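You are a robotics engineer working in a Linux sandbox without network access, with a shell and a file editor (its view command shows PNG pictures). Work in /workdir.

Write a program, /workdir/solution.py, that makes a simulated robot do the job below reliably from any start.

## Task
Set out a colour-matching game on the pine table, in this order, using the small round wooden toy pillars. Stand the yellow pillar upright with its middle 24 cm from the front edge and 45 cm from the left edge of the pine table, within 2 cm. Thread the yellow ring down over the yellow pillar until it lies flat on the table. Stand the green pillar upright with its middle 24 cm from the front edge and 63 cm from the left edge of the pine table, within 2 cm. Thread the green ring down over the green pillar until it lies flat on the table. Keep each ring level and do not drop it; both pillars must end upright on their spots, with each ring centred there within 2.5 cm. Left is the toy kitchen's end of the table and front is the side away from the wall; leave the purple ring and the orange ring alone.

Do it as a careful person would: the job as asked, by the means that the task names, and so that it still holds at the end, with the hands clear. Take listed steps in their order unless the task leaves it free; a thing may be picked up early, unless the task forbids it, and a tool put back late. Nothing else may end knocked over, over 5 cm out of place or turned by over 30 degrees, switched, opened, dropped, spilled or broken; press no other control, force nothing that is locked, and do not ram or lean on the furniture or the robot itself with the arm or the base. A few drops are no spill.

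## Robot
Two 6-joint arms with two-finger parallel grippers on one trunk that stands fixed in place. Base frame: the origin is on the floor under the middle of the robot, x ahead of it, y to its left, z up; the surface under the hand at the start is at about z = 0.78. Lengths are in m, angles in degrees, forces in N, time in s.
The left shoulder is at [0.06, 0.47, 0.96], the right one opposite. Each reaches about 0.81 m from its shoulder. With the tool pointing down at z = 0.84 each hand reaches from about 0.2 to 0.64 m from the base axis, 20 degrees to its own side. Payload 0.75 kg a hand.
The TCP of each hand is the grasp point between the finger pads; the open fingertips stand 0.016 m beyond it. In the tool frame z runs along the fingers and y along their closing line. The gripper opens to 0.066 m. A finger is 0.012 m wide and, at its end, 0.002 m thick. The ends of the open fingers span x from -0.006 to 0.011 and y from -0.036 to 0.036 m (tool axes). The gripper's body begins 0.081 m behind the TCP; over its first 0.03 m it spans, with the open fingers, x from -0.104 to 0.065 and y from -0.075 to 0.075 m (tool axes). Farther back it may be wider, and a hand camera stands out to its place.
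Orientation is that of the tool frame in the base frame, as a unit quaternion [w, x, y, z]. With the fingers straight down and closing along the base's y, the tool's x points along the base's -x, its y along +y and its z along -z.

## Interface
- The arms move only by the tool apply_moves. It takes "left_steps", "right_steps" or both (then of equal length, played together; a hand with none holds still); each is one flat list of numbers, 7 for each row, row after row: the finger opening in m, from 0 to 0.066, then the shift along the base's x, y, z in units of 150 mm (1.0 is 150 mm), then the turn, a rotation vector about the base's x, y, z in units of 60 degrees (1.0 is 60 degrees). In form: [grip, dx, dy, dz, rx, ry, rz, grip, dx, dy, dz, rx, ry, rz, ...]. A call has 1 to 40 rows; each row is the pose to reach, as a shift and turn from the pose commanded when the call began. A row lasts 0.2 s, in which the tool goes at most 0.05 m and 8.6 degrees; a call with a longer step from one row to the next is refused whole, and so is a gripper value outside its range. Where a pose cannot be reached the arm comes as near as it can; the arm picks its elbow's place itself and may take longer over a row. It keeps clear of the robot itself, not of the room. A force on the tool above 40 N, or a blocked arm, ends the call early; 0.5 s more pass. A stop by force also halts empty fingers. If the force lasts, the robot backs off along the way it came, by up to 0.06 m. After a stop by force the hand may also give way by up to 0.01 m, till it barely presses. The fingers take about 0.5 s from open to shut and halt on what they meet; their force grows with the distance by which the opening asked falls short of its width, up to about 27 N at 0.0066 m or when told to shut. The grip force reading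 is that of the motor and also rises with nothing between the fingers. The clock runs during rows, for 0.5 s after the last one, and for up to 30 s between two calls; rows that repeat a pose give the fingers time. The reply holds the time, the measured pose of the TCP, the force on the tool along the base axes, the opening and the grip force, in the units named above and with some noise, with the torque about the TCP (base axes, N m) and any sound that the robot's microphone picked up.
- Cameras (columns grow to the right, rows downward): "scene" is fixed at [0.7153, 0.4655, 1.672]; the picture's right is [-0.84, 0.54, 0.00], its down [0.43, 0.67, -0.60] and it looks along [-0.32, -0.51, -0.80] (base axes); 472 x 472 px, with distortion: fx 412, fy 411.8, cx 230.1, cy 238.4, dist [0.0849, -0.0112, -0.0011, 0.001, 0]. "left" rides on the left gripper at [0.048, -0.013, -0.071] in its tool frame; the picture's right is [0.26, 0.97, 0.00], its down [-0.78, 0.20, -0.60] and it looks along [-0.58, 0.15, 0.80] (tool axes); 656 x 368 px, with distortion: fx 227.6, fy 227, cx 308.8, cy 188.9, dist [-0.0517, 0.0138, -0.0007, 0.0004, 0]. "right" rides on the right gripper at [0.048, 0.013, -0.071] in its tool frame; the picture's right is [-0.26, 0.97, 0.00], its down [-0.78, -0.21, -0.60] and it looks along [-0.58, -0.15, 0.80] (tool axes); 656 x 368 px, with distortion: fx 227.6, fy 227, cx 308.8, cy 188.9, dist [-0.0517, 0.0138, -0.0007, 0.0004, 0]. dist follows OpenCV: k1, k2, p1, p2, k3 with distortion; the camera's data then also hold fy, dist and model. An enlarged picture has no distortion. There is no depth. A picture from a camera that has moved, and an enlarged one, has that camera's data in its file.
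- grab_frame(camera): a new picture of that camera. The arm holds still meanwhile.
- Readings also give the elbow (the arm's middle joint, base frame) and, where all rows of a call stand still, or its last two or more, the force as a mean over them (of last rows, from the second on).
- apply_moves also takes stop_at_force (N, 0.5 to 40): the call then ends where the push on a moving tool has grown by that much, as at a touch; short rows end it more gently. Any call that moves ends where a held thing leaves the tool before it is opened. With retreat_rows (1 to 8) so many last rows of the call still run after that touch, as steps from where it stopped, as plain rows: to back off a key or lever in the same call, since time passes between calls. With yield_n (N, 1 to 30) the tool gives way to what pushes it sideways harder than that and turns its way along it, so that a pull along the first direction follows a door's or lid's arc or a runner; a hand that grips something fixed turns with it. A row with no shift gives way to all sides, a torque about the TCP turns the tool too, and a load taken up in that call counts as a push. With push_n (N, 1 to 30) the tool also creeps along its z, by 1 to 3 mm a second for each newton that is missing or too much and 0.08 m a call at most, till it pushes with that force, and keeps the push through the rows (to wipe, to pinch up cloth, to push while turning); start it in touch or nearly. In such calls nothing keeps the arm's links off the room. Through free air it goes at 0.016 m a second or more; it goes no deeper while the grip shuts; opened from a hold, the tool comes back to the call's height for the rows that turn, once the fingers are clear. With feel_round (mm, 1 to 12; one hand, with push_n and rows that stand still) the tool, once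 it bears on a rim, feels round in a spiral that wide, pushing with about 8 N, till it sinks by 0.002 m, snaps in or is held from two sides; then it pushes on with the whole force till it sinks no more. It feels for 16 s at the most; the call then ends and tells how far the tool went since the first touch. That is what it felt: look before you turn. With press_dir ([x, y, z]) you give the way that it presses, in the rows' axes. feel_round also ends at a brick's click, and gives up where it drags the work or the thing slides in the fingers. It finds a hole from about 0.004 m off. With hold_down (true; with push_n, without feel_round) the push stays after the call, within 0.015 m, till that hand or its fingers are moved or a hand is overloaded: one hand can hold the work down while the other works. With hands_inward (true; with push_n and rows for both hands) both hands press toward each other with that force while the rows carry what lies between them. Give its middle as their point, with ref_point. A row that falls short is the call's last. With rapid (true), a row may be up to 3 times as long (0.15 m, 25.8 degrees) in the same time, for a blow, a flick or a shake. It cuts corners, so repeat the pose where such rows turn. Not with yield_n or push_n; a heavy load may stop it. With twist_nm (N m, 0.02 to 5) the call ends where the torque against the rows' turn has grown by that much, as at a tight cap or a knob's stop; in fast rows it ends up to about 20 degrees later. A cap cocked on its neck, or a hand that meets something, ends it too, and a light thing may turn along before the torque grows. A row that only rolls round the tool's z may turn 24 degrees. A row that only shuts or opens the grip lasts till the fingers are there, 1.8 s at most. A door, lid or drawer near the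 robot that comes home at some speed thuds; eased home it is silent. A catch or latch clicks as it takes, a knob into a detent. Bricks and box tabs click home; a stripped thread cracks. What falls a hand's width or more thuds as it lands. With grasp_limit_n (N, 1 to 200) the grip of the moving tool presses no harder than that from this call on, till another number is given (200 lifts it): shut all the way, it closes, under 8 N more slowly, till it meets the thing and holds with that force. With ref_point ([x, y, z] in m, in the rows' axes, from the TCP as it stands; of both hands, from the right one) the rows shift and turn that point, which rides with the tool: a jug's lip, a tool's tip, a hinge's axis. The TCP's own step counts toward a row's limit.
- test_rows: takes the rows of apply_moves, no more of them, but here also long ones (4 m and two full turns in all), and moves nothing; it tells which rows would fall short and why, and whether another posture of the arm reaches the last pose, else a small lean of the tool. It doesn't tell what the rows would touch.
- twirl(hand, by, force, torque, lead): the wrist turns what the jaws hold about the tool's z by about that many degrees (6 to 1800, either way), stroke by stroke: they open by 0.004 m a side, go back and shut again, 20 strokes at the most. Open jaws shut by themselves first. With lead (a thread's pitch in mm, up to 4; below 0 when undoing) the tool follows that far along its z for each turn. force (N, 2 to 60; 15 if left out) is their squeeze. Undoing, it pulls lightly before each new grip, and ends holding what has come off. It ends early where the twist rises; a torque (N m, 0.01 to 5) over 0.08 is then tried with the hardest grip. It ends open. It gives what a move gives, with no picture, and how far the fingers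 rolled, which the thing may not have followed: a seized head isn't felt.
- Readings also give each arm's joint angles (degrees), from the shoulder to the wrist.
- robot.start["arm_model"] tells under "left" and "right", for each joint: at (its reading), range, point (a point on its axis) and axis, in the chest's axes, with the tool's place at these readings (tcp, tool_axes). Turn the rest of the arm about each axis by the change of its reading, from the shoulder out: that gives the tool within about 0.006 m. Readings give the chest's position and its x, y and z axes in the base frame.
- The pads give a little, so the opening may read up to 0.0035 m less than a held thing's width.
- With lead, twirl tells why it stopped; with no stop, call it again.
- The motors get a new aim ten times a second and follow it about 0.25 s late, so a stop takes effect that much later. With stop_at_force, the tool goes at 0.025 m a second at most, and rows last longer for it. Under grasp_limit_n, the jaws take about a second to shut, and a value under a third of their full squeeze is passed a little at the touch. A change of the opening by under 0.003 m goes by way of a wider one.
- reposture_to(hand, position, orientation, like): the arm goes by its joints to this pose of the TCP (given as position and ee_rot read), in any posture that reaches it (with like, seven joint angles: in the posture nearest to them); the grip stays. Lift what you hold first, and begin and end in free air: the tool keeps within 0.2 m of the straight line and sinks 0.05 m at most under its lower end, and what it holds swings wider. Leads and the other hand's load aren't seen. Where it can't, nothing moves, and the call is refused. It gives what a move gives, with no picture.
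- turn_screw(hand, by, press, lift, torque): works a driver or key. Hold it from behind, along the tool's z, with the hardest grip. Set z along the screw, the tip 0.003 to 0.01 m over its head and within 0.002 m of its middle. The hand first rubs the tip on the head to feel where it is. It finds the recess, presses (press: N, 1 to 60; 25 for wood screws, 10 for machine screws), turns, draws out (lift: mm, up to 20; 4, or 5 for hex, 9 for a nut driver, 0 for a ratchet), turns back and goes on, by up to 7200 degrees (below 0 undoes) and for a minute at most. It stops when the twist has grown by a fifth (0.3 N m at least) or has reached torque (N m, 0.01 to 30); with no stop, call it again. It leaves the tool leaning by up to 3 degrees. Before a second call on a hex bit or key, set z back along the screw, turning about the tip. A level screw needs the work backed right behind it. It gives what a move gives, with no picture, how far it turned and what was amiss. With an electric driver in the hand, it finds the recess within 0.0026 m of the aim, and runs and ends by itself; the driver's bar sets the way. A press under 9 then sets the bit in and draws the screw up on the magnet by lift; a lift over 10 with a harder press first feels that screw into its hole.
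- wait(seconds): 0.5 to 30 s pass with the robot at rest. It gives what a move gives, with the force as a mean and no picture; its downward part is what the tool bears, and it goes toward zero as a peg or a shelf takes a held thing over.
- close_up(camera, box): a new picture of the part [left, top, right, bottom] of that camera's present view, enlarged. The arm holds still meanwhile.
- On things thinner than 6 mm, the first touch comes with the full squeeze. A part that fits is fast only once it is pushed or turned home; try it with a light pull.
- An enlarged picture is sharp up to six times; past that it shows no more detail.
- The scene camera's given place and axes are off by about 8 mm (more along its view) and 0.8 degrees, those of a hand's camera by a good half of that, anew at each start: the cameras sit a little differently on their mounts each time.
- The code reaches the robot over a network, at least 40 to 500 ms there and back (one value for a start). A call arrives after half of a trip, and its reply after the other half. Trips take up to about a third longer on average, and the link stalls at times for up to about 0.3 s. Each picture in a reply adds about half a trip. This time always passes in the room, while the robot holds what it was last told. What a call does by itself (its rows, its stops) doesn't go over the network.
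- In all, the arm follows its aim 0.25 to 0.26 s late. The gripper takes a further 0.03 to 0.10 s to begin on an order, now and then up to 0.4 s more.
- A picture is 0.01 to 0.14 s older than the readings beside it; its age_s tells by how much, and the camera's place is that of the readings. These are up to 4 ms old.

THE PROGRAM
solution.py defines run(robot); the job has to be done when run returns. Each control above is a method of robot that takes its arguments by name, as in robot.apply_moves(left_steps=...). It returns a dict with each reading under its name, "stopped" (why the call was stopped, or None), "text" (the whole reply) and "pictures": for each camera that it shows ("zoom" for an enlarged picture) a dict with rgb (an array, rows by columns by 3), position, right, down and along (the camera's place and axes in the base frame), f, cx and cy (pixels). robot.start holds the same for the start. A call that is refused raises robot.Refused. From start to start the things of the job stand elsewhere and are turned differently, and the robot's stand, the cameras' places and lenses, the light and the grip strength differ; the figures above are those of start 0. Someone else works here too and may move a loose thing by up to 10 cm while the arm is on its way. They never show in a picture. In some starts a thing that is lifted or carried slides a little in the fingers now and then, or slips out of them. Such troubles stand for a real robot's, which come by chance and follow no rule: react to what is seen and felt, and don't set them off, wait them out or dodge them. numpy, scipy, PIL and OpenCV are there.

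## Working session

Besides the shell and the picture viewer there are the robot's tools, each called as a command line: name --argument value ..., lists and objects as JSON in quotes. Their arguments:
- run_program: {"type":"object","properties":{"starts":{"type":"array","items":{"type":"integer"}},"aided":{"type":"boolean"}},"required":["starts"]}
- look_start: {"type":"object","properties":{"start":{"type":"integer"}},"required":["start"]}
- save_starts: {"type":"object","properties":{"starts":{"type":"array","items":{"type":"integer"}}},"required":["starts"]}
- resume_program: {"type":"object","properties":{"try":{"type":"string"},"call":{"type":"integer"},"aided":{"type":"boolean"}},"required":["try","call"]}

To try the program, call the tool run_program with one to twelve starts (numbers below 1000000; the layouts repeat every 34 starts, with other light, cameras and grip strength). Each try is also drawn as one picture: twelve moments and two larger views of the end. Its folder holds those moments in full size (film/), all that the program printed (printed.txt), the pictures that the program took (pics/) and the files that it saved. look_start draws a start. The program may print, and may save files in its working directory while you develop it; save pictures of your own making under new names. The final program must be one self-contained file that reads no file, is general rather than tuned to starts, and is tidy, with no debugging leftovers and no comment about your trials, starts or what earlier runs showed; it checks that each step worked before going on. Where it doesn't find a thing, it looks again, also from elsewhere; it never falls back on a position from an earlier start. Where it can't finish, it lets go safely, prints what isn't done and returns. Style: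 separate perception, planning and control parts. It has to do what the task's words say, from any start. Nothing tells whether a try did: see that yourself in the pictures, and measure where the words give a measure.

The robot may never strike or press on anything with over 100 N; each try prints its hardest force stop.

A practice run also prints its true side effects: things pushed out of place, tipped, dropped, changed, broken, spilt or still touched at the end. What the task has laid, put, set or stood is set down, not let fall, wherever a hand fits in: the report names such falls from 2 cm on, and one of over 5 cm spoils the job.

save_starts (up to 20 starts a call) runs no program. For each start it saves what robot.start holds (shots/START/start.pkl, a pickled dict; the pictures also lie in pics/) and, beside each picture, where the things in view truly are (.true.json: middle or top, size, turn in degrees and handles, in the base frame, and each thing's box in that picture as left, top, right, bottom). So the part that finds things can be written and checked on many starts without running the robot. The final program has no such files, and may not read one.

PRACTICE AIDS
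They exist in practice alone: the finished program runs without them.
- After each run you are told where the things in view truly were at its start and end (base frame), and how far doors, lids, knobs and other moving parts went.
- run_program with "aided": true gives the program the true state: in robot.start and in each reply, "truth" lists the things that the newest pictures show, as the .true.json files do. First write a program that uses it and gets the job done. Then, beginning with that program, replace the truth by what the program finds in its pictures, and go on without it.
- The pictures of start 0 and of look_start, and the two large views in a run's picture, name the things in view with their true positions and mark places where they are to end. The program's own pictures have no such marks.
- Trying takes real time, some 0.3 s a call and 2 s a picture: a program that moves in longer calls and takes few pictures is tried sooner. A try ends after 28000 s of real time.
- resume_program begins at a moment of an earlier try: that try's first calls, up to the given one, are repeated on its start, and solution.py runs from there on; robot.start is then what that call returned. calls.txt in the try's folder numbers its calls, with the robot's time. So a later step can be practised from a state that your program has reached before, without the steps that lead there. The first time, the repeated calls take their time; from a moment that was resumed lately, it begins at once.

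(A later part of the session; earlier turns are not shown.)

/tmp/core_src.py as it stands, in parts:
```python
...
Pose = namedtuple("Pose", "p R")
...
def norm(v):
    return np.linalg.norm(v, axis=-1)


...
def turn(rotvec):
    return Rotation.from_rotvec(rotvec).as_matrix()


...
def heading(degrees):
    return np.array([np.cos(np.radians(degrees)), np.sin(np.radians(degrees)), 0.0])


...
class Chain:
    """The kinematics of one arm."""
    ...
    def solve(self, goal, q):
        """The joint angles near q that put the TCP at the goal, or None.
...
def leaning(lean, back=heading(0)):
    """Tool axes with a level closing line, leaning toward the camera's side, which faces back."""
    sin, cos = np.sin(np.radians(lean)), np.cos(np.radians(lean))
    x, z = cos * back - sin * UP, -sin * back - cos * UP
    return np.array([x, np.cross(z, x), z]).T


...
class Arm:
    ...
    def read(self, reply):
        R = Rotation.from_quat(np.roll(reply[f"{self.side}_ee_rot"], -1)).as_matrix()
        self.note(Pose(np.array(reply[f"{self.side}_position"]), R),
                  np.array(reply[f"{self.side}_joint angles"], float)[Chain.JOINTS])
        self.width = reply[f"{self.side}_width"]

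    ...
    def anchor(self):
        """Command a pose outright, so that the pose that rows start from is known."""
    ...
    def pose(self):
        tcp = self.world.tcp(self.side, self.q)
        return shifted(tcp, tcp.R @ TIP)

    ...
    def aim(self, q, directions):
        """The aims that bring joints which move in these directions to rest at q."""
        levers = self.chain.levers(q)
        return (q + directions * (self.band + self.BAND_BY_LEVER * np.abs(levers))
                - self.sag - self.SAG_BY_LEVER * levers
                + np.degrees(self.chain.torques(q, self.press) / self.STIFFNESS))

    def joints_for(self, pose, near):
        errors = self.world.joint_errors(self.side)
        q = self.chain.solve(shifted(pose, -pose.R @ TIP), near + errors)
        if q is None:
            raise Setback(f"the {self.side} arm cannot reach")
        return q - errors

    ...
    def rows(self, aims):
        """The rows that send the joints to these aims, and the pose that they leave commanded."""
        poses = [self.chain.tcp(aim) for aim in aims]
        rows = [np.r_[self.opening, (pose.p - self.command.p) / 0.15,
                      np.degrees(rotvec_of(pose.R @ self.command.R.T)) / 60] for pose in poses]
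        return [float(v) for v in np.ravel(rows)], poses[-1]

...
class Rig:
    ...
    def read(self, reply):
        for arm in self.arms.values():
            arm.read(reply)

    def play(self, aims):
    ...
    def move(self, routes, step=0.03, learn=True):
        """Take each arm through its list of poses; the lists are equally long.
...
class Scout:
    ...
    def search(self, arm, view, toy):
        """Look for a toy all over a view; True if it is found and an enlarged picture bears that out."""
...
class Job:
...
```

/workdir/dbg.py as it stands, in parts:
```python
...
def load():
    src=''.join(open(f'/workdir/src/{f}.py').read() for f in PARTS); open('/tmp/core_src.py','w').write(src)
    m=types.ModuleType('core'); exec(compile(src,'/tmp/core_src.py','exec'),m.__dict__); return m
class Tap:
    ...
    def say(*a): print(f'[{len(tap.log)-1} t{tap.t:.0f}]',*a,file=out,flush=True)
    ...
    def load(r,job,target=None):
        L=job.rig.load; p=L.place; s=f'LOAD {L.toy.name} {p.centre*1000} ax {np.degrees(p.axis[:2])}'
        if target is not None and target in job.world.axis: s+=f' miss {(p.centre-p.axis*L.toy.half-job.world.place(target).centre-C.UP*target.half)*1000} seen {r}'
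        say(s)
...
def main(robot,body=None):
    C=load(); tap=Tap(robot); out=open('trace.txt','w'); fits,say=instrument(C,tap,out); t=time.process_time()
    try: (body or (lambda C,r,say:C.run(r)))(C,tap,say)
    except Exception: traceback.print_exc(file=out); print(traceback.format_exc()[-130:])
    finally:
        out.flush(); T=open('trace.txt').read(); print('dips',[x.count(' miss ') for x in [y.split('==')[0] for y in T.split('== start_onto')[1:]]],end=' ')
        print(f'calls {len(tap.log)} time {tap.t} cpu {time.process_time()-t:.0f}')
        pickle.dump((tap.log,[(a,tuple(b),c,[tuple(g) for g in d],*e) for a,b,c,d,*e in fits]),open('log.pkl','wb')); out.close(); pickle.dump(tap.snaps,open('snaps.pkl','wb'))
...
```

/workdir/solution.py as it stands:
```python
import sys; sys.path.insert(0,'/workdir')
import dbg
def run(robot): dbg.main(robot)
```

```bash
cd /workdir && cat > q13.py <<'E'
"""first dips: hover miss, move error and outcome, in (forward, left) axes of the approach"""
import sys,glob,re,numpy as np
np.set_printoptions(precision=2,suppress=True,linewidth=200,sign=' ')
V=lambda s:[np.array(x.split(),float) for x in re.findall(r'\[([^\]t]*)\]',s)]
def steps(col,runs):
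  for f in sorted(sum([glob.glob(f'runs/{a}*/trace.txt') for a in runs],[])):
    for part in open(f).read().split(f'== start_onto {col}')[1:]:
        S=[]
        for l in part.split('==')[0].splitlines():
            if ' move ' in l: v=V(l); g=np.mean(v[0::3],0); e=np.mean(v[1::3],0); w=float(re.search(r' w ([\d.]+)',l)[1]); es=v[1::3]
            if 'LOAD' in l: v=V(l); S.append(dict(run=f.split('/')[1],n=l.split()[0][1:],g=g,e=e,es=es,w=w,c=v[0],ax=v[1],miss=v[2] if len(v)>2 else None))
        yield S[1:]
if __name__=='__main__':
  col=sys.argv[1]; rows=[]; pairs=[]
  for S in steps(col,sys.argv[2:]):
    fw=(S[0]['c']-S[0]['g'])[:2] if col=='yellow' else np.array([1.,0]); fw/=np.linalg.norm(fw); B=np.array([[*fw,0],[-fw[1],fw[0],0],[0,0,1]])
    if len(S)>1 and S[1]['miss'] is not None: pairs.append(np.r_[B@S[0]['e'],B@S[1]['e']])
    for i in range(1,len(S)):
        if S[i]['miss'] is None and S[i-1]['miss'] is not None:
            ok=all(s['miss'] is None for s in S[i:]); nxt=i+1<len(S) and S[i+1]['miss'] is None
            up=i>1 and S[i-2]['miss'] is None
            rows.append((ok,nxt,up,*(B@S[i-1]['miss']),*(B@S[i-1]['e']),*(B@S[i]['e']),853-S[i]['c'][2],*(B[:2,:2]@(S[i]['ax']-S[i-1]['ax'])),S[i]['w']-S[i-1]['w']))
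  R=np.array(rows); ok=R[:,0]>0; print('dips',len(R),'ok',ok.mean(),'ok after up-hover',ok[R[:,2]>0].mean(),'after down-hover',ok[R[:,2]==0].mean())
  print('      hovermiss f l z | hover e f l z | dip e f l z | depth | swing f l | dw')
  for name,m in (('ok',ok),('blocked, lifted',~ok&(R[:,1]==0)),('blocked, pressed on',~ok&(R[:,1]>0))):
    print(name,m.sum(),'\n  mean',R[m,3:].mean(0),'\n  sd  ',R[m,3:].std(0))
  P=np.array(pairs); print('hover12->hover4 mean',P.mean(0),'sd',P.std(0),'corr',[round(np.corrcoef(P[:,i],P[:,i+3])[0,1],2) for i in range(3)],'f-z corr',np.corrcoef(P[:,3],P[:,5])[0,1])
  print('depth ok',np.sort(R[ok,12]).round(1)); print('depth blocked',np.sort(R[~ok,12]).round(1))
  print('swing ok',np.sort(R[ok,13]).round(1)); print('swing blocked',np.sort(R[~ok,13]).round(1))
E
python3 q13.py yellow 03; python3 q13.py green 035 037; python3 q13.py green 031 032 033 034 | head -12
```

```text
dips 39 ok 0.46153846153846156 ok after up-hover 0.7 after down-hover 0.3793103448275862
      hovermiss f l z | hover e f l z | dip e f l z | depth | swing f l | dw
ok 18 
  mean [ 0.35 -0.05  4.34  0.26  0.09  0.23 -0.14 -0.08 -0.16  3.63 -0.88  0.07 -0.11] 
  sd   [ 0.62  0.35  0.94  0.57  0.41  1.05  0.62  0.39  0.81  0.81  2.09  0.16  0.22]
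blocked, lifted 18 
  mean [ 0.43 -0.35  5.12  0.25 -0.1   0.73  1.01  0.12  2.21  0.88 -1.17 -0.16 -0.27] 
  sd   [ 0.67  0.5   1.3   0.73  0.54  1.37  1.3   0.56  1.4   0.9   4.02  0.58  0.48]
blocked, pressed on 3 
  mean [ 0.81 -0.4   5.3   0.68 -0.21  0.83 -0.01 -0.13  1.67  1.7   1.86 -0.26  0.  ] 
  sd   [ 0.51  0.48  0.85  0.34  0.33  0.62  1.48  0.4   0.42  0.5   3.34  0.27  0.  ]
hover12->hover4 mean [-0.1   0.26 -0.03  0.48  0.07  0.15] sd [ 0.77  0.81  0.76  0.81  0.66  1.02] corr [np.float64(-0.1), np.float64(0.39), np.float64(-0.04)] f-z corr 0.6267708271435639
depth ok [ 1.8  2.   2.6  3.   3.   3.6  3.7  3.7  3.7  3.8  4.   4.1  4.2  4.3  4.3  4.4  4.4  4.7]
depth blocked [-0.1  0.1  0.2  0.3  0.3  0.4  0.4  0.4  0.4  0.7  0.7  0.7  0.8  1.   1.3  1.5  1.7  2.   2.1  2.9  3.2]
swing ok [-7.5 -4.7 -3.7 -0.4 -0.2 -0.2 -0.1 -0.1 -0.1 -0.   0.   0.   0.1  0.1  0.1  0.1  0.2  0.4]
swing blocked [-12.9 -11.2  -3.1  -0.9  -0.6  -0.3  -0.3  -0.3  -0.3  -0.1  -0.1   0.    0.1   0.3   0.6   0.6   0.6   1.1   1.4   3.2   6.5]
dips 44 ok 0.20454545454545456 ok after up-hover 0.1111111111111111 after down-hover 0.22857142857142856
      hovermiss f l z | hover e f l z | dip e f l z | depth | swing f l | dw
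ok 9 
  mean [-0.04  0.12  4.57 -0.11  0.39  0.28 -0.05  0.35 -0.33  3.94 -0.19  0.26  0.  ] 
  sd   [ 0.47  0.44  0.93  0.52  0.48  0.84  0.49  0.52  0.7   0.88  0.62  2.33  0.  ]
blocked, lifted 32 
  mean [ 0.25 -0.19  4.39  0.24  0.01  0.29  1.36 -0.85  3.02  0.33 -0.05 -1.12  0.  ] 
  sd   [ 0.58  0.67  0.91  0.64  0.77  0.86  0.63  0.78  0.6   0.45  0.76  2.22  0.  ]
blocked, pressed on 3 
  mean [-0.07 -0.77  4.03  0.2  -0.1   0.05  1.42 -0.98  1.73  1.43  0.7  -4.67  0.  ] 
  sd   [ 0.58  0.37  0.21  0.32  0.54  0.15  0.17  0.24  0.47  0.58  0.57  2.25  0.  ]
hover12->hover4 mean [ 1.12 -0.25  0.85  1.82 -0.42  0.7 ] sd [ 0.98  0.9   0.7   0.5   1.13  0.78] corr [np.float64(0.01), np.float64(0.92), np.float64(-0.02)] f-z corr 0.5132077831711758
depth ok [ 3.   3.   3.1  3.8  4.   4.1  4.2  4.3  6. ]
depth blocked [-0.5 -0.5 -0.3 -0.3 -0.2 -0.1  0.   0.   0.   0.1  0.1  0.2  0.2  0.2  0.2  0.3  0.4  0.4  0.4  0.5  0.6  0.6  0.6  0.6  0.6  0.7  0.7  0.8  0.8  0.8  1.   1.2  1.3  1.4  2.2]
swing ok [-1.3 -1.2 -0.3 -0.1 -0.1  0.   0.3  0.5  0.5]
swing blocked [-2.2 -1.8 -1.  -0.7 -0.7 -0.5 -0.5 -0.4 -0.3 -0.3 -0.3 -0.2 -0.2 -0.2 -0.2 -0.2 -0.1 -0.1  0.   0.1  0.1  0.3  0.3  0.3  0.4  0.5  0.5  0.5  0.8  0.8  0.8  0.8  1.3  1.4  1.5]
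numpy/_core/fromnumeric.py:3860: RuntimeWarning: Mean of empty slice.
  return _methods._mean(a, axis=axis, dtype=dtype,
numpy/_core/_methods.py:144: RuntimeWarning: invalid value encountered in scalar divide
  ret = ret.dtype.type(ret / rcount)
Traceback (most recent call last):
  File "/workdir/q13.py", line 15, in <module>
    for S in steps(col,sys.argv[2:]):
             ~~~~~^^^^^^^^^^^^^^^^^^
  File "/workdir/q13.py", line 10, in steps
    if ' move ' in l: v=V(l); g=np.mean(v[0::3],0); e=np.mean(v[1::3],0); w=float(re.search(r' w ([\d.]+)',l)[1]); es=v[1::3]
                                                                                  ~~~~~~~~~~~~~~~~~~~~~~~~~~~^^^
TypeError: 'NoneType' object is not subscriptable
```

```bash
cd /workdir && cat > q14.py <<'E'
"""joint lags (aim - q) at rest through a stretch of calls"""
import dbg,pickle,glob,sys,re,numpy as np
from scipy.spatial.transform import Rotation as Ro
C=dbg.load()
def lags(run):
    log,_=pickle.load(open(glob.glob(f'runs/{run}*/log.pkl')[0],'rb')); st=log[0][2]; ch={s:C.Chain(st,s) for s in ('left','right')}; cmd={}; out={}
    for i,(n,k,rep) in enumerate(log):
        if n=='reposture_to': cmd[k['hand']]=C.Pose(np.array(k['position']),Ro.from_quat(np.roll(k['orientation'],-1)).as_matrix())
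        if n=='apply_moves':
            for s in ch:
                if s+'_steps' in k and s in cmd:
                    r=np.array(k[s+'_steps'][-7:]); cmd[s]=C.Pose(cmd[s].p+r[1:4]*.15,C.turn(np.radians(r[4:]*60))@cmd[s].R)
                    q0=np.array(rep[s+'_joint angles'],float)[C.Chain.JOINTS]
                    q=ch[s].solve(C.Pose(np.array(rep[s+'_position']),Ro.from_quat(np.roll(rep[s+'_ee_rot'],-1)).as_matrix()),q0); a=ch[s].solve(cmd[s],q0)
                    if q is not None and a is not None: out[i,s]=(q,a)
    return out,ch,log
if __name__=='__main__':
  np.set_printoptions(precision=2,suppress=True,linewidth=200,sign=' ',floatmode='fixed')
  from q13 import steps
  for run in sys.argv[2:]:
    L,ch,log=lags(run)
    for S in steps(sys.argv[1],[run]):
      for s in ch:
        prev=None
        for x in S[:9]:
            i=int(x['n'])
            while log[i][0]!='apply_moves': i-=1
            if (i,s) not in L: continue
            q,a=L[i,s]
            if prev is not None: print(run[-7:],s[0],i,'H' if x['miss'] is not None else 'D',f"{x['c'][2]-853:5.1f}",'dq',q-prev[0],'da',a-prev[1],'lag',a-q)
            else: print('q',q,'lag',a-q)
            prev=q,a
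E
python3 q14.py green 035_start17 035_start22
```

```text
q [ 47.78  46.18  58.31  11.33  48.69 -25.74] lag [ 0.79 -0.04 -2.15  0.72  0.74  0.68]
start17 l 142 H   3.6 dq [ 0.14  0.92  0.30  0.41 -0.91 -0.02] da [ 0.33  0.64  1.59  0.29 -1.83  0.04] lag [ 0.98 -0.32 -0.86  0.60 -0.18  0.74]
start17 l 145 H   4.7 dq [-0.13  0.08 -0.43 -0.01  1.40  0.18] da [-0.17 -2.54 -0.29 -0.14  1.12 -0.02] lag [ 0.93 -2.95 -0.72  0.46 -0.46  0.53]
start17 l 148 D  -0.4 dq [-0.02  0.65  0.05  0.17 -1.19 -0.09] da [ 0.08  3.23  0.37  0.73 -1.58 -0.73] lag [ 1.03 -0.38 -0.40  1.03 -0.85 -0.11]
start17 l 151 H   4.0 dq [-0.08 -0.39 -0.01  0.47  1.13  0.07] da [-0.24 -3.04 -0.82  0.19  2.07  0.42] lag [ 0.88 -3.02 -1.21  0.74  0.09  0.24]
start17 l 154 H   8.1 dq [-0.07 -0.21 -1.04  0.06  0.10 -0.44] da [ 0.03  0.24 -1.53 -0.20 -0.30 -0.19] lag [ 0.98 -2.58 -1.70  0.49 -0.32  0.49]
start17 l 157 H   5.5 dq [ 0.64 -0.33  1.34 -1.68 -1.96  1.11] da [ 0.55 -0.46  2.53 -1.88 -2.27  0.97] lag [ 0.89 -2.70 -0.50  0.29 -0.63  0.35]
start17 l 160 H   5.2 dq [-0.01 -0.18  0.57 -0.04 -0.47 -0.23] da [-0.12  0.05  0.12 -0.08  0.13  0.05] lag [ 0.79 -2.47 -0.95  0.26 -0.03  0.63]
start17 l 163 D   0.5 dq [-0.20  0.84 -0.52  0.19  0.05 -0.16] da [-0.25  3.17  0.04  0.80 -0.39 -0.68] lag [ 0.75 -0.14 -0.39  0.86 -0.46  0.10]
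q [ 31.14  31.30  91.35  49.64  39.97 -93.08] lag [ 0.99 -0.30 -0.92  0.71  0.29  0.96]
start17 r 142 H   3.6 dq [-0.01  0.63  0.74  0.84 -0.68 -1.18] da [ 0.21  0.75  1.47  1.09 -0.96 -1.77] lag [ 1.21 -0.17 -0.19  0.96  0.01  0.37]
start17 r 145 H   4.7 dq [ 0.23  0.18 -0.63 -0.66  0.64  1.17] da [ 0.03  0.09 -1.06 -0.54  0.68  0.70] lag [ 1.01 -0.26 -0.62  1.08  0.05 -0.11]
start17 r 148 D  -0.4 dq [-0.29  0.40  0.42  1.52 -0.63 -2.06] da [-0.43  0.86  0.94  1.19 -0.83 -1.38] lag [ 0.88  0.20 -0.10  0.76 -0.14  0.58]
start17 r 151 H   4.0 dq [ 0.24 -0.28 -0.92 -2.02  1.39  2.94] da [ 0.26 -3.18 -1.31 -1.57  1.42  2.17] lag [ 0.90 -2.70 -0.48  1.21 -0.11 -0.19]
start17 r 154 H   8.1 dq [-0.42  0.45 -0.22 -0.25  0.06  0.58] da [-0.42  2.80 -0.24 -0.12  0.10  0.34] lag [ 0.90 -0.35 -0.51  1.33 -0.07 -0.43]
start17 r 157 H   5.5 dq [ 0.05 -0.56  2.00  2.46 -2.27 -4.05] da [ 0.54 -3.19  2.62  2.37 -2.69 -3.70] lag [ 1.39 -2.99  0.11  1.24 -0.49 -0.08]
start17 r 160 H   5.2 dq [ 0.11 -0.09  0.14  0.21 -0.26 -0.33] da [ 0.05  1.22 -0.66 -0.30  0.27  0.32] lag [ 1.33 -1.68 -0.69  0.73  0.04  0.58]
start17 r 163 D   0.5 dq [-0.02  0.51 -0.17  0.66 -0.36 -0.67] da [-0.00  2.22 -0.13  0.91 -0.22 -1.09] lag [ 1.34  0.03 -0.65  0.98  0.19  0.16]
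q [ 45.74  43.90  62.02  25.71  53.77 -50.99] lag [ 0.83 -0.48 -0.93  0.73 -0.43  0.14]
start22 l 147 H   4.9 dq [ 0.02  0.33  1.15  0.61 -1.47 -0.71] da [ 0.32  0.27  1.83  0.95 -1.59 -0.74] lag [ 1.13 -0.54 -0.25  1.08 -0.55  0.12]
start22 l 150 H   3.5 dq [ 0.15 -0.01  0.05  0.01  0.35  0.22] da [ 0.03 -2.36  0.01 -0.44  0.38  0.55] lag [ 1.01 -2.89 -0.29  0.62 -0.51  0.44]
start22 l 153 D  -3.0 dq [ 0.02  0.73  0.06  0.26 -0.89 -0.20] da [ 0.02  2.89  0.51  0.76 -1.37 -1.04] lag [ 1.00 -0.73  0.16  1.12 -0.99 -0.39]
start22 l 156 D  -6.6 dq [ 0.04  0.03  0.66  0.33 -1.07 -0.50] da [ 0.03 -0.88  0.35  0.19 -0.62 -0.35] lag [ 0.99 -1.64 -0.15  0.98 -0.54 -0.24]
q [ 32.37  28.43  96.12  52.96  43.75 -92.78] lag [ 0.81 -0.55 -0.67  1.26  0.07 -0.52]
start22 r 147 H   4.9 dq [-0.03  0.65  0.58  1.41 -0.64 -1.62] da [ 0.23  0.73  1.51  1.49 -1.06 -1.87] lag [ 1.08 -0.47  0.26  1.34 -0.34 -0.76]
start22 r 150 H   3.5 dq [ 0.13  0.09  0.48  0.37 -0.20 -0.40] da [ 0.01 -1.03  0.25 -0.05  0.17 -0.13] lag [ 0.96 -1.59  0.03  0.92  0.02 -0.49]
start22 r 153 D  -3.0 dq [-0.16  0.64  0.21  0.66 -0.56 -1.32] da [-0.32  1.82  0.32  1.20 -0.82 -1.41] lag [ 0.80 -0.41  0.14  1.47 -0.24 -0.58]
start22 r 156 D  -6.6 dq [-0.02  0.39  0.31  0.78 -0.54 -1.22] da [ 0.27  0.50  0.14  0.57 -0.36 -0.84] lag [ 1.10 -0.30 -0.04  1.26 -0.05 -0.20]
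```

```bash
cd /workdir && ls runs | tr '\n' ' '; echo; cat runs/025*/solution.py | head -70; ls runs/025*; cat k8.py | head -40
```

```text
002_start1 004_start0 005_start0 006_start0 007_start0 008_start0 009_start0 010_start0 011_start10 011_start13 011_start18 011_start21 011_start25 011_start32 011_start4 011_start9 012_start0 013_start0 014_start0 015_start0 016_start0 017_start0 018_start0 019_start0 020_start0 021_start0 022_start0 023_start0 023_start4 023_start9 024_start0 025_start0 026_start0 027_start0 028_start4 029_start0 029_start4 030_start0 030_start4 031_start10 031_start13 031_start4 031_start9 032_start12 032_start14 032_start16 032_start2 032_start24 032_start5 033_start12 033_start14 033_start16 033_start19 033_start2 033_start7 034_start1 034_start11 034_start12 034_start15 034_start17 034_start20 034_start3 034_start6 034_start8 035_start12 035_start17 035_start22 035_start23 035_start26 035_start27 035_start28 035_start6 036_start29 036_start30 036_start31 036_start33 037_start31 
import sys; sys.path.insert(0,'/workdir')
import dbg, numpy as np
def body(C,tap,say):
    np.set_printoptions(precision=2,floatmode='fixed',sign=' ')
    job=C.Job(tap); a=job.arms['left']; a.anchor()
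    job.rig.move({a:[C.Pose(np.array([.48,.12,.90]),C.leaning(7,C.heading(140)))]})
    aim=a.chain.solve(a.command,a.q); aim0=aim.copy(); J0=np.array(tap.last['left_joint angles'])[C.Chain.JOINTS]
    def go(tag,aims):
        job.rig._play({a:aims}); r=tap.last; p,ax,pt=a.chain._chain(a.q)
        tau=-(np.cross(ax,pt[4]-pt)@np.array(r['left_contact_force'])+ax@np.array(r['left_torque']))
        say(tag,'aim %.2f'%np.abs(aims[-1]-aim0).max(),'J',' '.join('%.1f'%v for v in np.array(r['left_joint angles'])[C.Chain.JOINTS]-J0),'tau',tau[[1,2,4]])
    for kick,n in ((1.0,4),(4.0,1)):
        k=np.eye(6)[5]*kick
        for j,st,m in ((4,.15,5),(4,-.15,5),(2,.2,6),(2,-.2,6)):
            for i in range(m):
                aim=aim+np.eye(6)[j]*st; go(f'k{kick} j{j}',[aim+k*(-1)**i for i in range(n)]+[aim]*2)
def run(robot): dbg.main(robot,body)
calls.txt
film
film.png
log.pkl
pics
printed.txt
snaps.pkl
solution.py
trace.txt
from k2 import *
ch,S=series('024','left'); log,_=get('024')
K=np.array([250,400,400,50,80,50.])
out=[]
for i,q,A,q2,F,T in S[1:]:
    p,ax,pt=ch._chain(q2); tau=-(np.cross(ax,pt[4]-pt)@np.array(F)+ax@np.array(T))
    J=np.array(log[i][2]['left_joint angles'])[C.Chain.JOINTS]
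    out.append((i,A[-1]-J,tau,J))
d=np.array([o[1] for o in out]); tau=np.array([o[2] for o in out])
for j in range(6):
    M=np.c_[np.radians(d[:,j]),np.ones(len(d))]; w=np.linalg.lstsq(M,tau[:,j],rcond=None)[0]; print(j,w,tau[:,j].std(),(tau[:,j]-M@w).std())
for i,a,t,J in out: print(i,'aim-J',a[[0,1,2,4]],'tau',t, 'J',(J-out[0][3])[[0,1,2,4]])
```

```bash
cd /workdir && cat > solution.py <<'E'
import sys; sys.path.insert(0,'/workdir')
import dbg, numpy as np
def body(C,tap,say):
    np.set_printoptions(precision=2,floatmode='fixed',sign=' ')
    job=C.Job(tap); a=job.arms['left']; a.anchor(); R=C.leaning(7,C.heading(143)); p0=np.array([.474,.13,.90])
    job.rig.move({a:[C.Pose(p0,R)]})
    Q=lambda z:a.joints_for(C.Pose(p0+C.UP*z/1000,R),a.q)
    say('dq',Q(-3.5)-Q(4))
    def go(z0,z1,n,tail=2,head=1):
        d=np.sign(Q(z1)-Q(z0))*(np.abs(Q(z1)-Q(z0))>.04)
        job.rig.play({a:[a.aim(Q(z),d) for z in [z0]*head+list(np.linspace(z0,z1,n+1)[1:])+[z1]*tail]})
        B=np.array([-C.heading(143),-C.heading(233),C.UP])
        return np.r_[B@(a.pose.p-p0-C.UP*z1/1000)*1000,a.q-Q(z1)]
    for name,n,tail in (('n3',3,2),('n1',1,2),('n8',8,2),('n20',20,2)):
        E=[]
        for i in range(6):
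            u=go(-3.5,12,3); h=go(12,4,n,tail); d=go(4,-3.5,n,tail,0); E.append((u,h,d))
            say(name,'hover',h[:3],'dip',d[:3],'J',h[3:],d[3:])
        E=np.array(E); say('##',name,'mean u h d',*E.mean(0)[:,:3],'sd',*E.std(0)[:,:3],'d-h',(E[:,2]-E[:,1]).mean(0)[:3],(E[:,2]-E[:,1]).std(0)[:3])
def run(robot): dbg.main(robot,body)
E
```

```text
(no output)
```

run_program --starts '[31,12]' --aided true

```text
start 31: the program ran to its end; ended at 180 s after 74 calls; force stops 0; side effects: none; picture: runs/038_start31/film.png
truly, at the start (base frame, m): toy pillar middle [0.386, 0.085, 0.81], turned -135.0 degrees; pine table top [0.47, -0.245, 0.78], turned -90.0 degrees; stacking ring middle [0.418, 0.31, 0.793], turned -17.0 degrees; toy pillar middle [0.366, 0.012, 0.81], turned -35.0 degrees; stacking ring middle [0.402, -0.186, 0.793], turned -60.0 degrees; letter block X middle [0.467, -0.35, 0.799], turned -90.0 degrees; letter block W middle [0.367, -0.43, 0.799], turned -90.0 degrees
truly, at the end (base frame, m): toy pillar middle [0.386, 0.085, 0.81], turned -135.0 degrees; pine table top [0.47, -0.245, 0.78], turned -90.0 degrees; stacking ring middle [0.418, 0.31, 0.793], turned -17.0 degrees; toy pillar middle [0.366, 0.012, 0.81], turned -35.0 degrees; stacking ring middle [0.402, -0.186, 0.793], turned -60.0 degrees; letter block A middle [0.779, 0.014, 0.803], turned -87.0 degrees; toy van middle [0.741, 0.341, 0.802], turned -110.0 degrees; letter block E middle [0.779, -0.047, 0.803], turned -95.0 degrees; letter block B middle [0.837, 0.013, 0.803], turned -87.0 degrees; letter block I middle [0.779, -0.105, 0.803], turned -92.0 degrees; toy car middle [0.679, 0.46, 0.802], turned -60.0 degrees; letter block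 F middle [0.837, -0.044, 0.803], turned -83.0 degrees; stacking ring middle [0.739, 0.446, 0.813], turned -79.0 degrees; letter block X middle [0.467, -0.35, 0.799], turned -90.0 degrees; letter block M middle [0.779, -0.159, 0.803], turned -90.0 degrees; letter block W middle [0.367, -0.43, 0.799], turned -90.0 degrees
dips [] calls 75 time 179.7 cpu 2

start 12: the program ran to its end; ended at 181 s after 74 calls; force stops 0; side effects: none; picture: runs/038_start12/film.png
truly, at the start (base frame, m): toy pillar middle [0.268, 0.12, 0.81], turned -90.0 degrees; pine table top [0.47, -0.245, 0.78], turned -90.0 degrees; stacking ring middle [0.341, 0.126, 0.793], turned -177.0 degrees; toy pillar middle [0.273, 0.031, 0.81], turned -104.0 degrees; stacking ring middle [0.369, -0.208, 0.793], turned 29.0 degrees; letter block X middle [0.368, -0.35, 0.799], turned -90.0 degrees; letter block V middle [0.437, -0.333, 0.799], turned -90.0 degrees; board book middle [0.528, -0.3, 0.788], turned -90.0 degrees; letter block W middle [0.268, -0.43, 0.799], turned -90.0 degrees; letter block Y middle [0.388, -0.43, 0.799], turned -90.0 degrees
truly, at the end (base frame, m): toy pillar middle [0.268, 0.12, 0.81], turned -90.0 degrees; pine table top [0.47, -0.245, 0.78], turned -90.0 degrees; stacking ring middle [0.341, 0.126, 0.793], turned -177.0 degrees; toy pillar middle [0.273, 0.031, 0.81], turned -104.0 degrees; stacking ring middle [0.369, -0.208, 0.793], turned 29.0 degrees; letter block X middle [0.368, -0.35, 0.799], turned -90.0 degrees; letter block V middle [0.437, -0.333, 0.799], turned -90.0 degrees; letter block A middle [0.779, 0.014, 0.803], turned -87.0 degrees; toy van middle [0.741, 0.341, 0.802], turned -110.0 degrees; letter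 block E middle [0.779, -0.047, 0.803], turned -95.0 degrees; board book middle [0.528, -0.3, 0.788], turned -90.0 degrees; letter block W middle [0.268, -0.43, 0.799], turned -90.0 degrees; letter block Y middle [0.388, -0.43, 0.799], turned -90.0 degrees; letter block B middle [0.837, 0.013, 0.803], turned -87.0 degrees; letter block I middle [0.779, -0.105, 0.803], turned -92.0 degrees; toy car middle [0.679, 0.46, 0.802], turned -60.0 degrees
dips [] calls 75 time 181.4 cpu 2
```

```bash
cd /workdir && grep -h "##\|dq" runs/038*/trace.txt | cut -d' ' -f3-; grep -h "n3 hover\|n20 hover" runs/038_start31/trace.txt | cut -d' ' -f3-
```

```text
dq [-0.00  0.35  0.86 -0.00 -1.21  0.01]
## n3 mean u h d [ 0.42 -0.14  3.26] [ 0.41  0.07  0.12] [-0.40  0.17 -0.32] sd [ 0.48  0.65  0.35] [ 0.80  0.60  0.84] [ 0.61  0.49  0.97] d-h [-0.81  0.10 -0.43] [ 0.88  0.22  1.04]
## n1 mean u h d [ 0.28 -0.12  3.97] [-0.76 -0.22  0.20] [-0.56 -0.25  0.26] sd [ 0.78  0.39  0.49] [ 1.00  0.41  0.52] [ 0.78  0.32  0.52] d-h [ 0.19 -0.03  0.07] [ 0.51  0.21  0.53]
## n8 mean u h d [ 0.44  0.20  4.57] [-0.07  0.16  0.68] [-0.22  0.08  0.68] sd [ 0.50  0.45  0.77] [ 0.20  0.49  0.79] [ 0.55  0.26  1.04] d-h [-0.15 -0.07 -0.00] [ 0.40  0.28  1.28]
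## n20 mean u h d [ 0.41 -0.12  5.27] [ 0.01  0.05  0.96] [-0.54  0.03  0.50] sd [ 0.45  0.61  0.61] [ 0.51  0.35  0.91] [ 0.31  0.25  0.83] d-h [-0.55 -0.02 -0.47] [ 0.51  0.16  0.64]
dq [-0.00  0.35  0.86 -0.00 -1.21  0.01]
## n3 mean u h d [-0.29 -0.14  2.72] [ 0.04 -0.48  1.26] [ 0.04 -0.48  0.62] sd [ 0.32  0.37  0.85] [ 0.37  0.27  0.89] [ 0.37  0.24  0.84] d-h [-0.00  0.00 -0.64] [ 0.44  0.10  0.99]
## n1 mean u h d [-0.94  0.28  2.71] [ 0.05  0.01  1.86] [-0.09 -0.03  1.38] sd [ 0.49  0.37  0.61] [ 0.60  0.21  0.71] [ 0.43  0.22  0.40] d-h [-0.14 -0.04 -0.49] [ 0.67  0.06  0.61]
## n8 mean u h d [-0.23  0.35  3.58] [ 0.21 -0.05  2.09] [ 0.20 -0.14  2.26] sd [ 0.69  0.29  0.50] [ 0.50  0.16  0.84] [ 0.49  0.28  0.52] d-h [-0.02 -0.08  0.16] [ 0.40  0.23  0.94]
## n20 mean u h d [-0.54  0.30  4.17] [-0.68 -0.18  1.53] [-0.10 -0.13  2.62] sd [ 0.70  0.16  0.76] [ 0.22  0.17  0.30] [ 0.40  0.17  0.70] d-h [ 0.58  0.06  1.09] [ 0.41  0.24  0.93]
n3 hover [-0.56 -0.66  0.52] dip [ 0.25 -0.59  1.12] J [ 0.05 -0.17  0.19  0.06 -0.06  0.02] [-0.01 -0.05 -0.12  0.18  0.10 -0.07]
n3 hover [ 0.30 -0.44  1.13] dip [-0.12 -0.58  0.42] J [-0.01 -0.13  0.02  0.14 -0.08 -0.09] [ 0.04 -0.07  0.05  0.06 -0.01 -0.03]
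n3 hover [-0.04 -0.82 -0.17] dip [-0.06 -0.66 -0.68] J [ 0.04 -0.14  0.30  0.13 -0.34 -0.05] [ 0.05 -0.00  0.14  0.06 -0.17  0.02]
n3 hover [ 0.38 -0.68  2.43] dip [-0.10 -0.74  0.13] J [-0.01 -0.28  0.04  0.20 -0.09  0.04] [ 0.03 -0.16  0.28  0.13 -0.30  0.09]
n3 hover [ 0.44 -0.06  1.63] dip [ 0.72 -0.10  2.03] J [ 0.01 -0.18  0.01 -0.02 -0.09 -0.04] [ 0.01 -0.14 -0.13 -0.02  0.02 -0.03]
n3 hover [-0.28 -0.20  2.02] dip [-0.45 -0.19  0.72] J [-0.00 -0.18 -0.08  0.07  0.22 -0.07] [-0.02 -0.07 -0.02  0.11  0.17 -0.07]
n20 hover [-0.27 -0.43  1.92] dip [ 0.15  0.01  2.22] J [ 0.01 -0.08 -0.24  0.10  0.39  0.07] [-0.04 -0.02 -0.41  0.11  0.50  0.02]
n20 hover [-0.54 -0.42  1.42] dip [-0.23 -0.25  2.13] J [-0.04 -0.15 -0.01  0.22  0.20  0.00] [-0.07 -0.33  0.17  0.24 -0.07  0.07]
n20 hover [-0.77 -0.03  1.12] dip [-0.24  0.18  2.93] J [ 0.03 -0.21  0.15 -0.06  0.07  0.14] [-0.01 -0.39  0.13 -0.03  0.01  0.09]
n20 hover [-0.79 -0.07  1.92] dip [-0.77 -0.23  1.62] J [-0.03 -0.20 -0.03  0.10  0.30  0.15] [-0.04 -0.30  0.22  0.17  0.01  0.12]
n20 hover [-0.98 -0.10  1.52] dip [-0.05 -0.19  3.12] J [-0.01 -0.31  0.25  0.05  0.03  0.18] [-0.05 -0.22 -0.22  0.17  0.36  0.11]
n20 hover [-0.73 -0.05  1.31] dip [ 0.55 -0.29  3.72] J [ 0.03  0.08 -0.42 -0.04  0.71  0.24] [ 0.05 -0.05 -0.64 -0.06  0.69  0.27]
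```

```bash
cd /workdir && cat > q15.py <<'E'
import sys,glob,re
for f in sorted(sum([glob.glob(f'runs/{a}*/trace.txt') for a in sys.argv[1:]],[])):
    for part in open(f).read().split('== take yellow ring')[1:]:
        part=re.split('== release|== let_go',part)[0]
        if 'fingers' not in part: continue
        part=part[part.index('fingers'):]; out=[]
        for l in part.splitlines():
            if 'fingers' in l: out.append('f%.1f'%(float(l.split()[-2])*1000))
            elif '==' in l: out.append(l.split('== ')[1][:2])
            elif m:=re.search(r' w ([\d.]+)',l):
                if m[1]!=out[-1]: out.append(m[1])
        print(f.split('/')[1].replace('_start',':'),*out)
E
python3 q15.py 033 034 035 037
```

```text
033:12 f64.8 f63.2 63.2 ca 63.2 st 63.2 63.0
033:14 f63.8 f63.3 63.3 ca 63.3 st 63.3 63.1 lo 63.1
033:16 f64.6 f63.9 63.9 ca 63.9 st 63.9 lo 63.9
033:19 f64.8 f62.2 62.2 ca 62.2 st 62.2 62.0 lo 62.0
033:2 f65.1 f64.6 64.6 ca 64.6 st 64.6 lo 64.6
033:7 f64.6 f63.9 63.9 ca 63.9 st 63.9 lo 63.9
034:1 f64.9 f64.3 64.3 ca 64.3 st 64.3 lo 64.3 63.9
034:11 f64.5 f63.8 63.8 ca 63.8 st 63.8 lo 63.8
034:12 f64.6 f63.6 63.6 ca 63.6 st 63.6 63.4 61.8 61.6 61.4 60.8
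034:15 f63.0 f58.2 58.2 ca 58.2 st 58.2 lo 58.2 57.9
034:17 f64.6 f63.9 63.9 ca 63.9 st 63.9 lo 63.9
034:20 f64.1 f63.6 63.6 ca 63.6 st 63.6 63.3 lo 63.3
034:3 f64.4 f63.8 63.8 ca 63.8 st 63.8 lo 63.8Traceback (most recent call last):
  File "/workdir/q15.py", line 8, in <module>
    if 'fingers' in l: out.append('f%.1f'%(float(l.split()[-2])*1000))
                                           ~~~~~^^^^^^^^^^^^^^^
ValueError: could not convert string to float: 'yellow'
```

```bash
cd /workdir && sed -i "s/if 'fingers' in l:/if '] fingers' in l:/" q15.py && python3 q15.py 034_start[689] 035 037; grep -n "fingers left\|LOAD yellow ring" runs/034_start15/trace.txt | head -8 | cut -c1-150; grep -B7 -A3 "fingers left 0.063" runs/034_start15/trace.txt | cut -c1-190
```

```text
034:6 f53.3
034:6 f60.7 60.7 ca 60.7 st 60.7 60.3 lo 60.3 59.9
034:8 f64.2 64.2 ca 64.2 st 64.2 64.0 lo 64.0
035:12 f64.4 64.4 ca 64.2 st 64.2 64.0 62.6 lo 62.6 62.4
035:17 f64.3 64.3 ca 64.3 st 64.3 lo 64.3
035:22 f63.4 63.4 ca 63.4 st 63.4 lo 63.4
035:23 f63.3 63.3 ca 63.3 st 63.0 62.6 62.3 61.9 61.2 lo 61.2
035:26 f59.0 59.0 ca 59.0 st 59.0 58.6 lo 58.6
035:27 f63.5 63.5 ca 63.5 st 63.5 lo 63.5
035:28 f64.4 64.4 ca 64.4 st 64.4 lo 64.4
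035:6 f64.0 64.0 ca
035:6 f62.5 62.5 ca 62.5 st 62.5 61.8 61.1 lo 61.1
037:31 f64.4 64.4 ca 64.4 st 64.4 lo 64.4
55:[25 t35] fingers left 0.0288 8.2
56:[26 t36] fingers left 0.0285 30.5
70:[34 t51] fingers left 0.0534 0.0
84:[46 t71] fingers left 0.063 7.0
85:[47 t73] fingers left 0.0582 31.9
88:[49 t75] LOAD yellow ring [377.7 316.8 805.5] ax [0.2 0.1]
94:[52 t82] LOAD yellow ring [448.2 182.9 868.9] ax [-0.1  0.2]
98:[54 t86] LOAD yellow ring [482.7 114.7 864.4] ax [-0.1 -0.2] miss [-2.   0.3 11.4] seen True
[39 t59]    see yellow pillar [482.  116.9 811.6] ax [-0.9  0.3] hue 0.72 sh 0.73 sup 102/121/124 sd [3.1 4.3 2.4] d [-1.7  1.6  1.6] err [1. 3. 2.] true tilt 0
[40 t62] move l [350.9 343.4 821. ] e [-1.2 -0.2  0.3] r 0.2 w 66.0 F [3 0 6]
[41 t62]    see yellow ring [371.4 322.2 793.2] ax [ 0.5 -0.2] hue 1.00 sh 0.89 sup 214/214/221 sd [0.4 0.3 0.5] d [-0.5 -0.1  0.2] err [4. 0. 0.] true tilt 0
[42 t65] move l [354.1 340.3 786. ] e [-1.1 -0.4 -1.8] r 0.4 w 66.0 F [-10   4   4]
[43 t67] move l [354.1 340.3 786. ] e [ 0.1  0.1 -0.7] r 0.2 w 66.0 F [ 5 -4 -8]
[44 t67]    see yellow ring [371.7 322.2 793.1] ax [ 0.3 -0.2] hue 0.90 sh 0.85 sup 206/213/217 sd [0.3 0.3 0.4] d [-0.4 -0.   0.1] err [5. 0. 0.] true tilt 0
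[45 t70] move l [364.4 330.1 785.3] e [-0.4 -0.1 -0.5] r 0.2 w 66.0 F [-10   6   2]
[46 t71] fingers left 0.063 7.0
[47 t73] fingers left 0.0582 31.9
[48 t75] move l [364.8 329.4 797. ] e [0.1 0.4 0. ] r 0.2 w 58.2 F [ 1 -1 -9]
[49 t75]    see yellow ring [377.7 316.8 805.5] ax [0.2 0.1] hue 0.93 sh 0.85 sup 198/201/206 sd [0.3 0.3 0.4] d [ 5.5 -5.8  0.3] err [ 6. -0. -0.] true tilt 0
```

```bash
cd /workdir && for f in runs/03[1-5]*/trace.txt; do awk -v f=$(echo $f | cut -d/ -f2) '/==/{st=$4" "$5" "$6} /\] move/{z=$0; sub(/.*move /,"",z); sub(/ e .*/,"",z)} /SETBACK/{s=$0; sub(/.*SETBACK /,"",s); print f, st, z, substr(s,1,85)}' $f; done
```

```text
031_start10 move_aside yellow ring l [439.1 -18.4 870. ] the yellow ring is in the way
031_start10 take yellow pillar l [514.6 118.3 870. ] the yellow pillar is not where it was
031_start13 start_onto yellow pillar l [435.8 123.5 848.9] the yellow pillar is not seen on its spot
031_start13 start_onto green pillar l [430.5 -22.6 823.7] the green ring has slipped out
031_start4 carry   l [318.8 262.1 798.4] a move was cut short (stopped in row 5 (left hand): the held thing left the tool; the
031_start4 take yellow ring l [353.  209.8 821. ] the yellow ring is not where it was
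031_start4 start_onto green pillar l [385.2 -97.2 863.2] a move was cut short (stopped in row 10 (left hand): the force on the tool passed its
031_start4 lower   l [469.8 -82.  803.3] the left arm cannot reach
031_start4 lower   l [469.8 -82.  803.3] the left arm cannot reach
031_start4 survey   l [ 279.6  425.1 1079. ] the left arm cannot reach
031_start9 lower   l [471.1 -30.6 795. ] the green ring does not come down
032_start16 lower   l [464.9 -72.5 795.8] a move was cut short (stopped in row 5 (left hand): the force on the tool passed its 
033_start12 start_onto yellow pillar l [481.6 115.1 838.1] the yellow pillar is not seen on its spot
033_start12 lower   l [415.7 122.  798. ] the left arm cannot reach
033_start12 survey   l [ 387.1  465.1 1082.4] the yellow pillar is not found
033_start12 survey   l [ 387.1  465.1 1082.4] the yellow pillar is not found
033_start12 survey   l [ 387.1  465.1 1082.4] the yellow pillar is not found
033_start12 survey   l [ 387.1  465.1 1082.4] the yellow pillar is not found
033_start2 take green ring r [ 492.  -145.8  821. ] the green ring is not where it was
034_start1 carry   l [ 368.8 -161.4  806.6] a move was cut short (stopped in row 3 (left hand): the force on the tool passed its 
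034_start12 start_onto yellow pillar l [478.4 120.3 843.7] the left arm cannot reach
034_start12 lower   l [477.5 121.4 830. ] the left arm cannot reach
034_start12 lower   l [477.5 121.4 830. ] the left arm cannot reach
034_start12 lower   l [477.5 121.4 830. ] the left arm cannot reach
034_start12 lower   l [477.5 121.4 830. ] the left arm cannot reach
034_start12 release   l [477.5 121.4 830. ] the left arm cannot reach
034_start12 release   l [477.5 121.4 830. ] the left arm cannot reach
034_start12 survey   l [477.5 121.4 830. ] the left arm cannot reach
034_start12 let_go   l [477.5 121.4 830. ] the left arm cannot reach
034_start12 survey   l [477.5 121.4 830. ] the left arm cannot reach
034_start12 let_go   l [477.5 121.4 830. ] the left arm cannot reach
034_start12 survey   l [477.5 121.4 830. ] the left arm cannot reach
034_start12 let_go   l [477.5 121.4 830. ] the left arm cannot reach
034_start12 let_go   l [477.5 121.4 830. ] the left arm cannot reach
034_start17 take green ring l [386.1 -33.7 804.1] the green ring is not seen in the hand
034_start17 lower   l [389.2 -38.1 797.1] the green ring does not come down
034_start17 start_onto green pillar l [470.6 -35.4 861.1] the green pillar is not seen on its spot
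034_start17 take green ring l [386.1 -31.4 803.4] the green ring is not seen in the hand
034_start17 lower   l [388.9 -35.  796.4] the green ring does not come down
034_start17 lower   l [338.  -33.3 796.4] a move was cut short (stopped in row 7 (left hand): the force on the tool passed its 
034_start17 lower   l [342.1 -37.5 808.4] the green ring does not come down
034_start17 lower   l [354.8 -64.9 798.8] a move was cut short (stopped in row 6 (left hand): the force on the tool passed its 
034_start17 lower   l [355.5 -65.8 796.4] the green ring does not come down
034_start17 lower   l [347.2  -3.  796.4] the green ring does not come down
034_start20 take green ring l [316.7 -78.  821. ] the green ring is not where it was
034_start6 take yellow ring l [337.3 339.2 784.9] the fingers have no good hold on the yellow ring
034_start6 start_onto green pillar l [428.3  19.  853.5] the green pillar is not seen on its spot
034_start6 start_onto green pillar l [422.9  26.3 852.7] the green pillar is not seen on its spot
035_start6 carry   l [338.4 339.  798. ] a move was cut short (stopped in row 6 (left hand): the held thing left the tool; the
```

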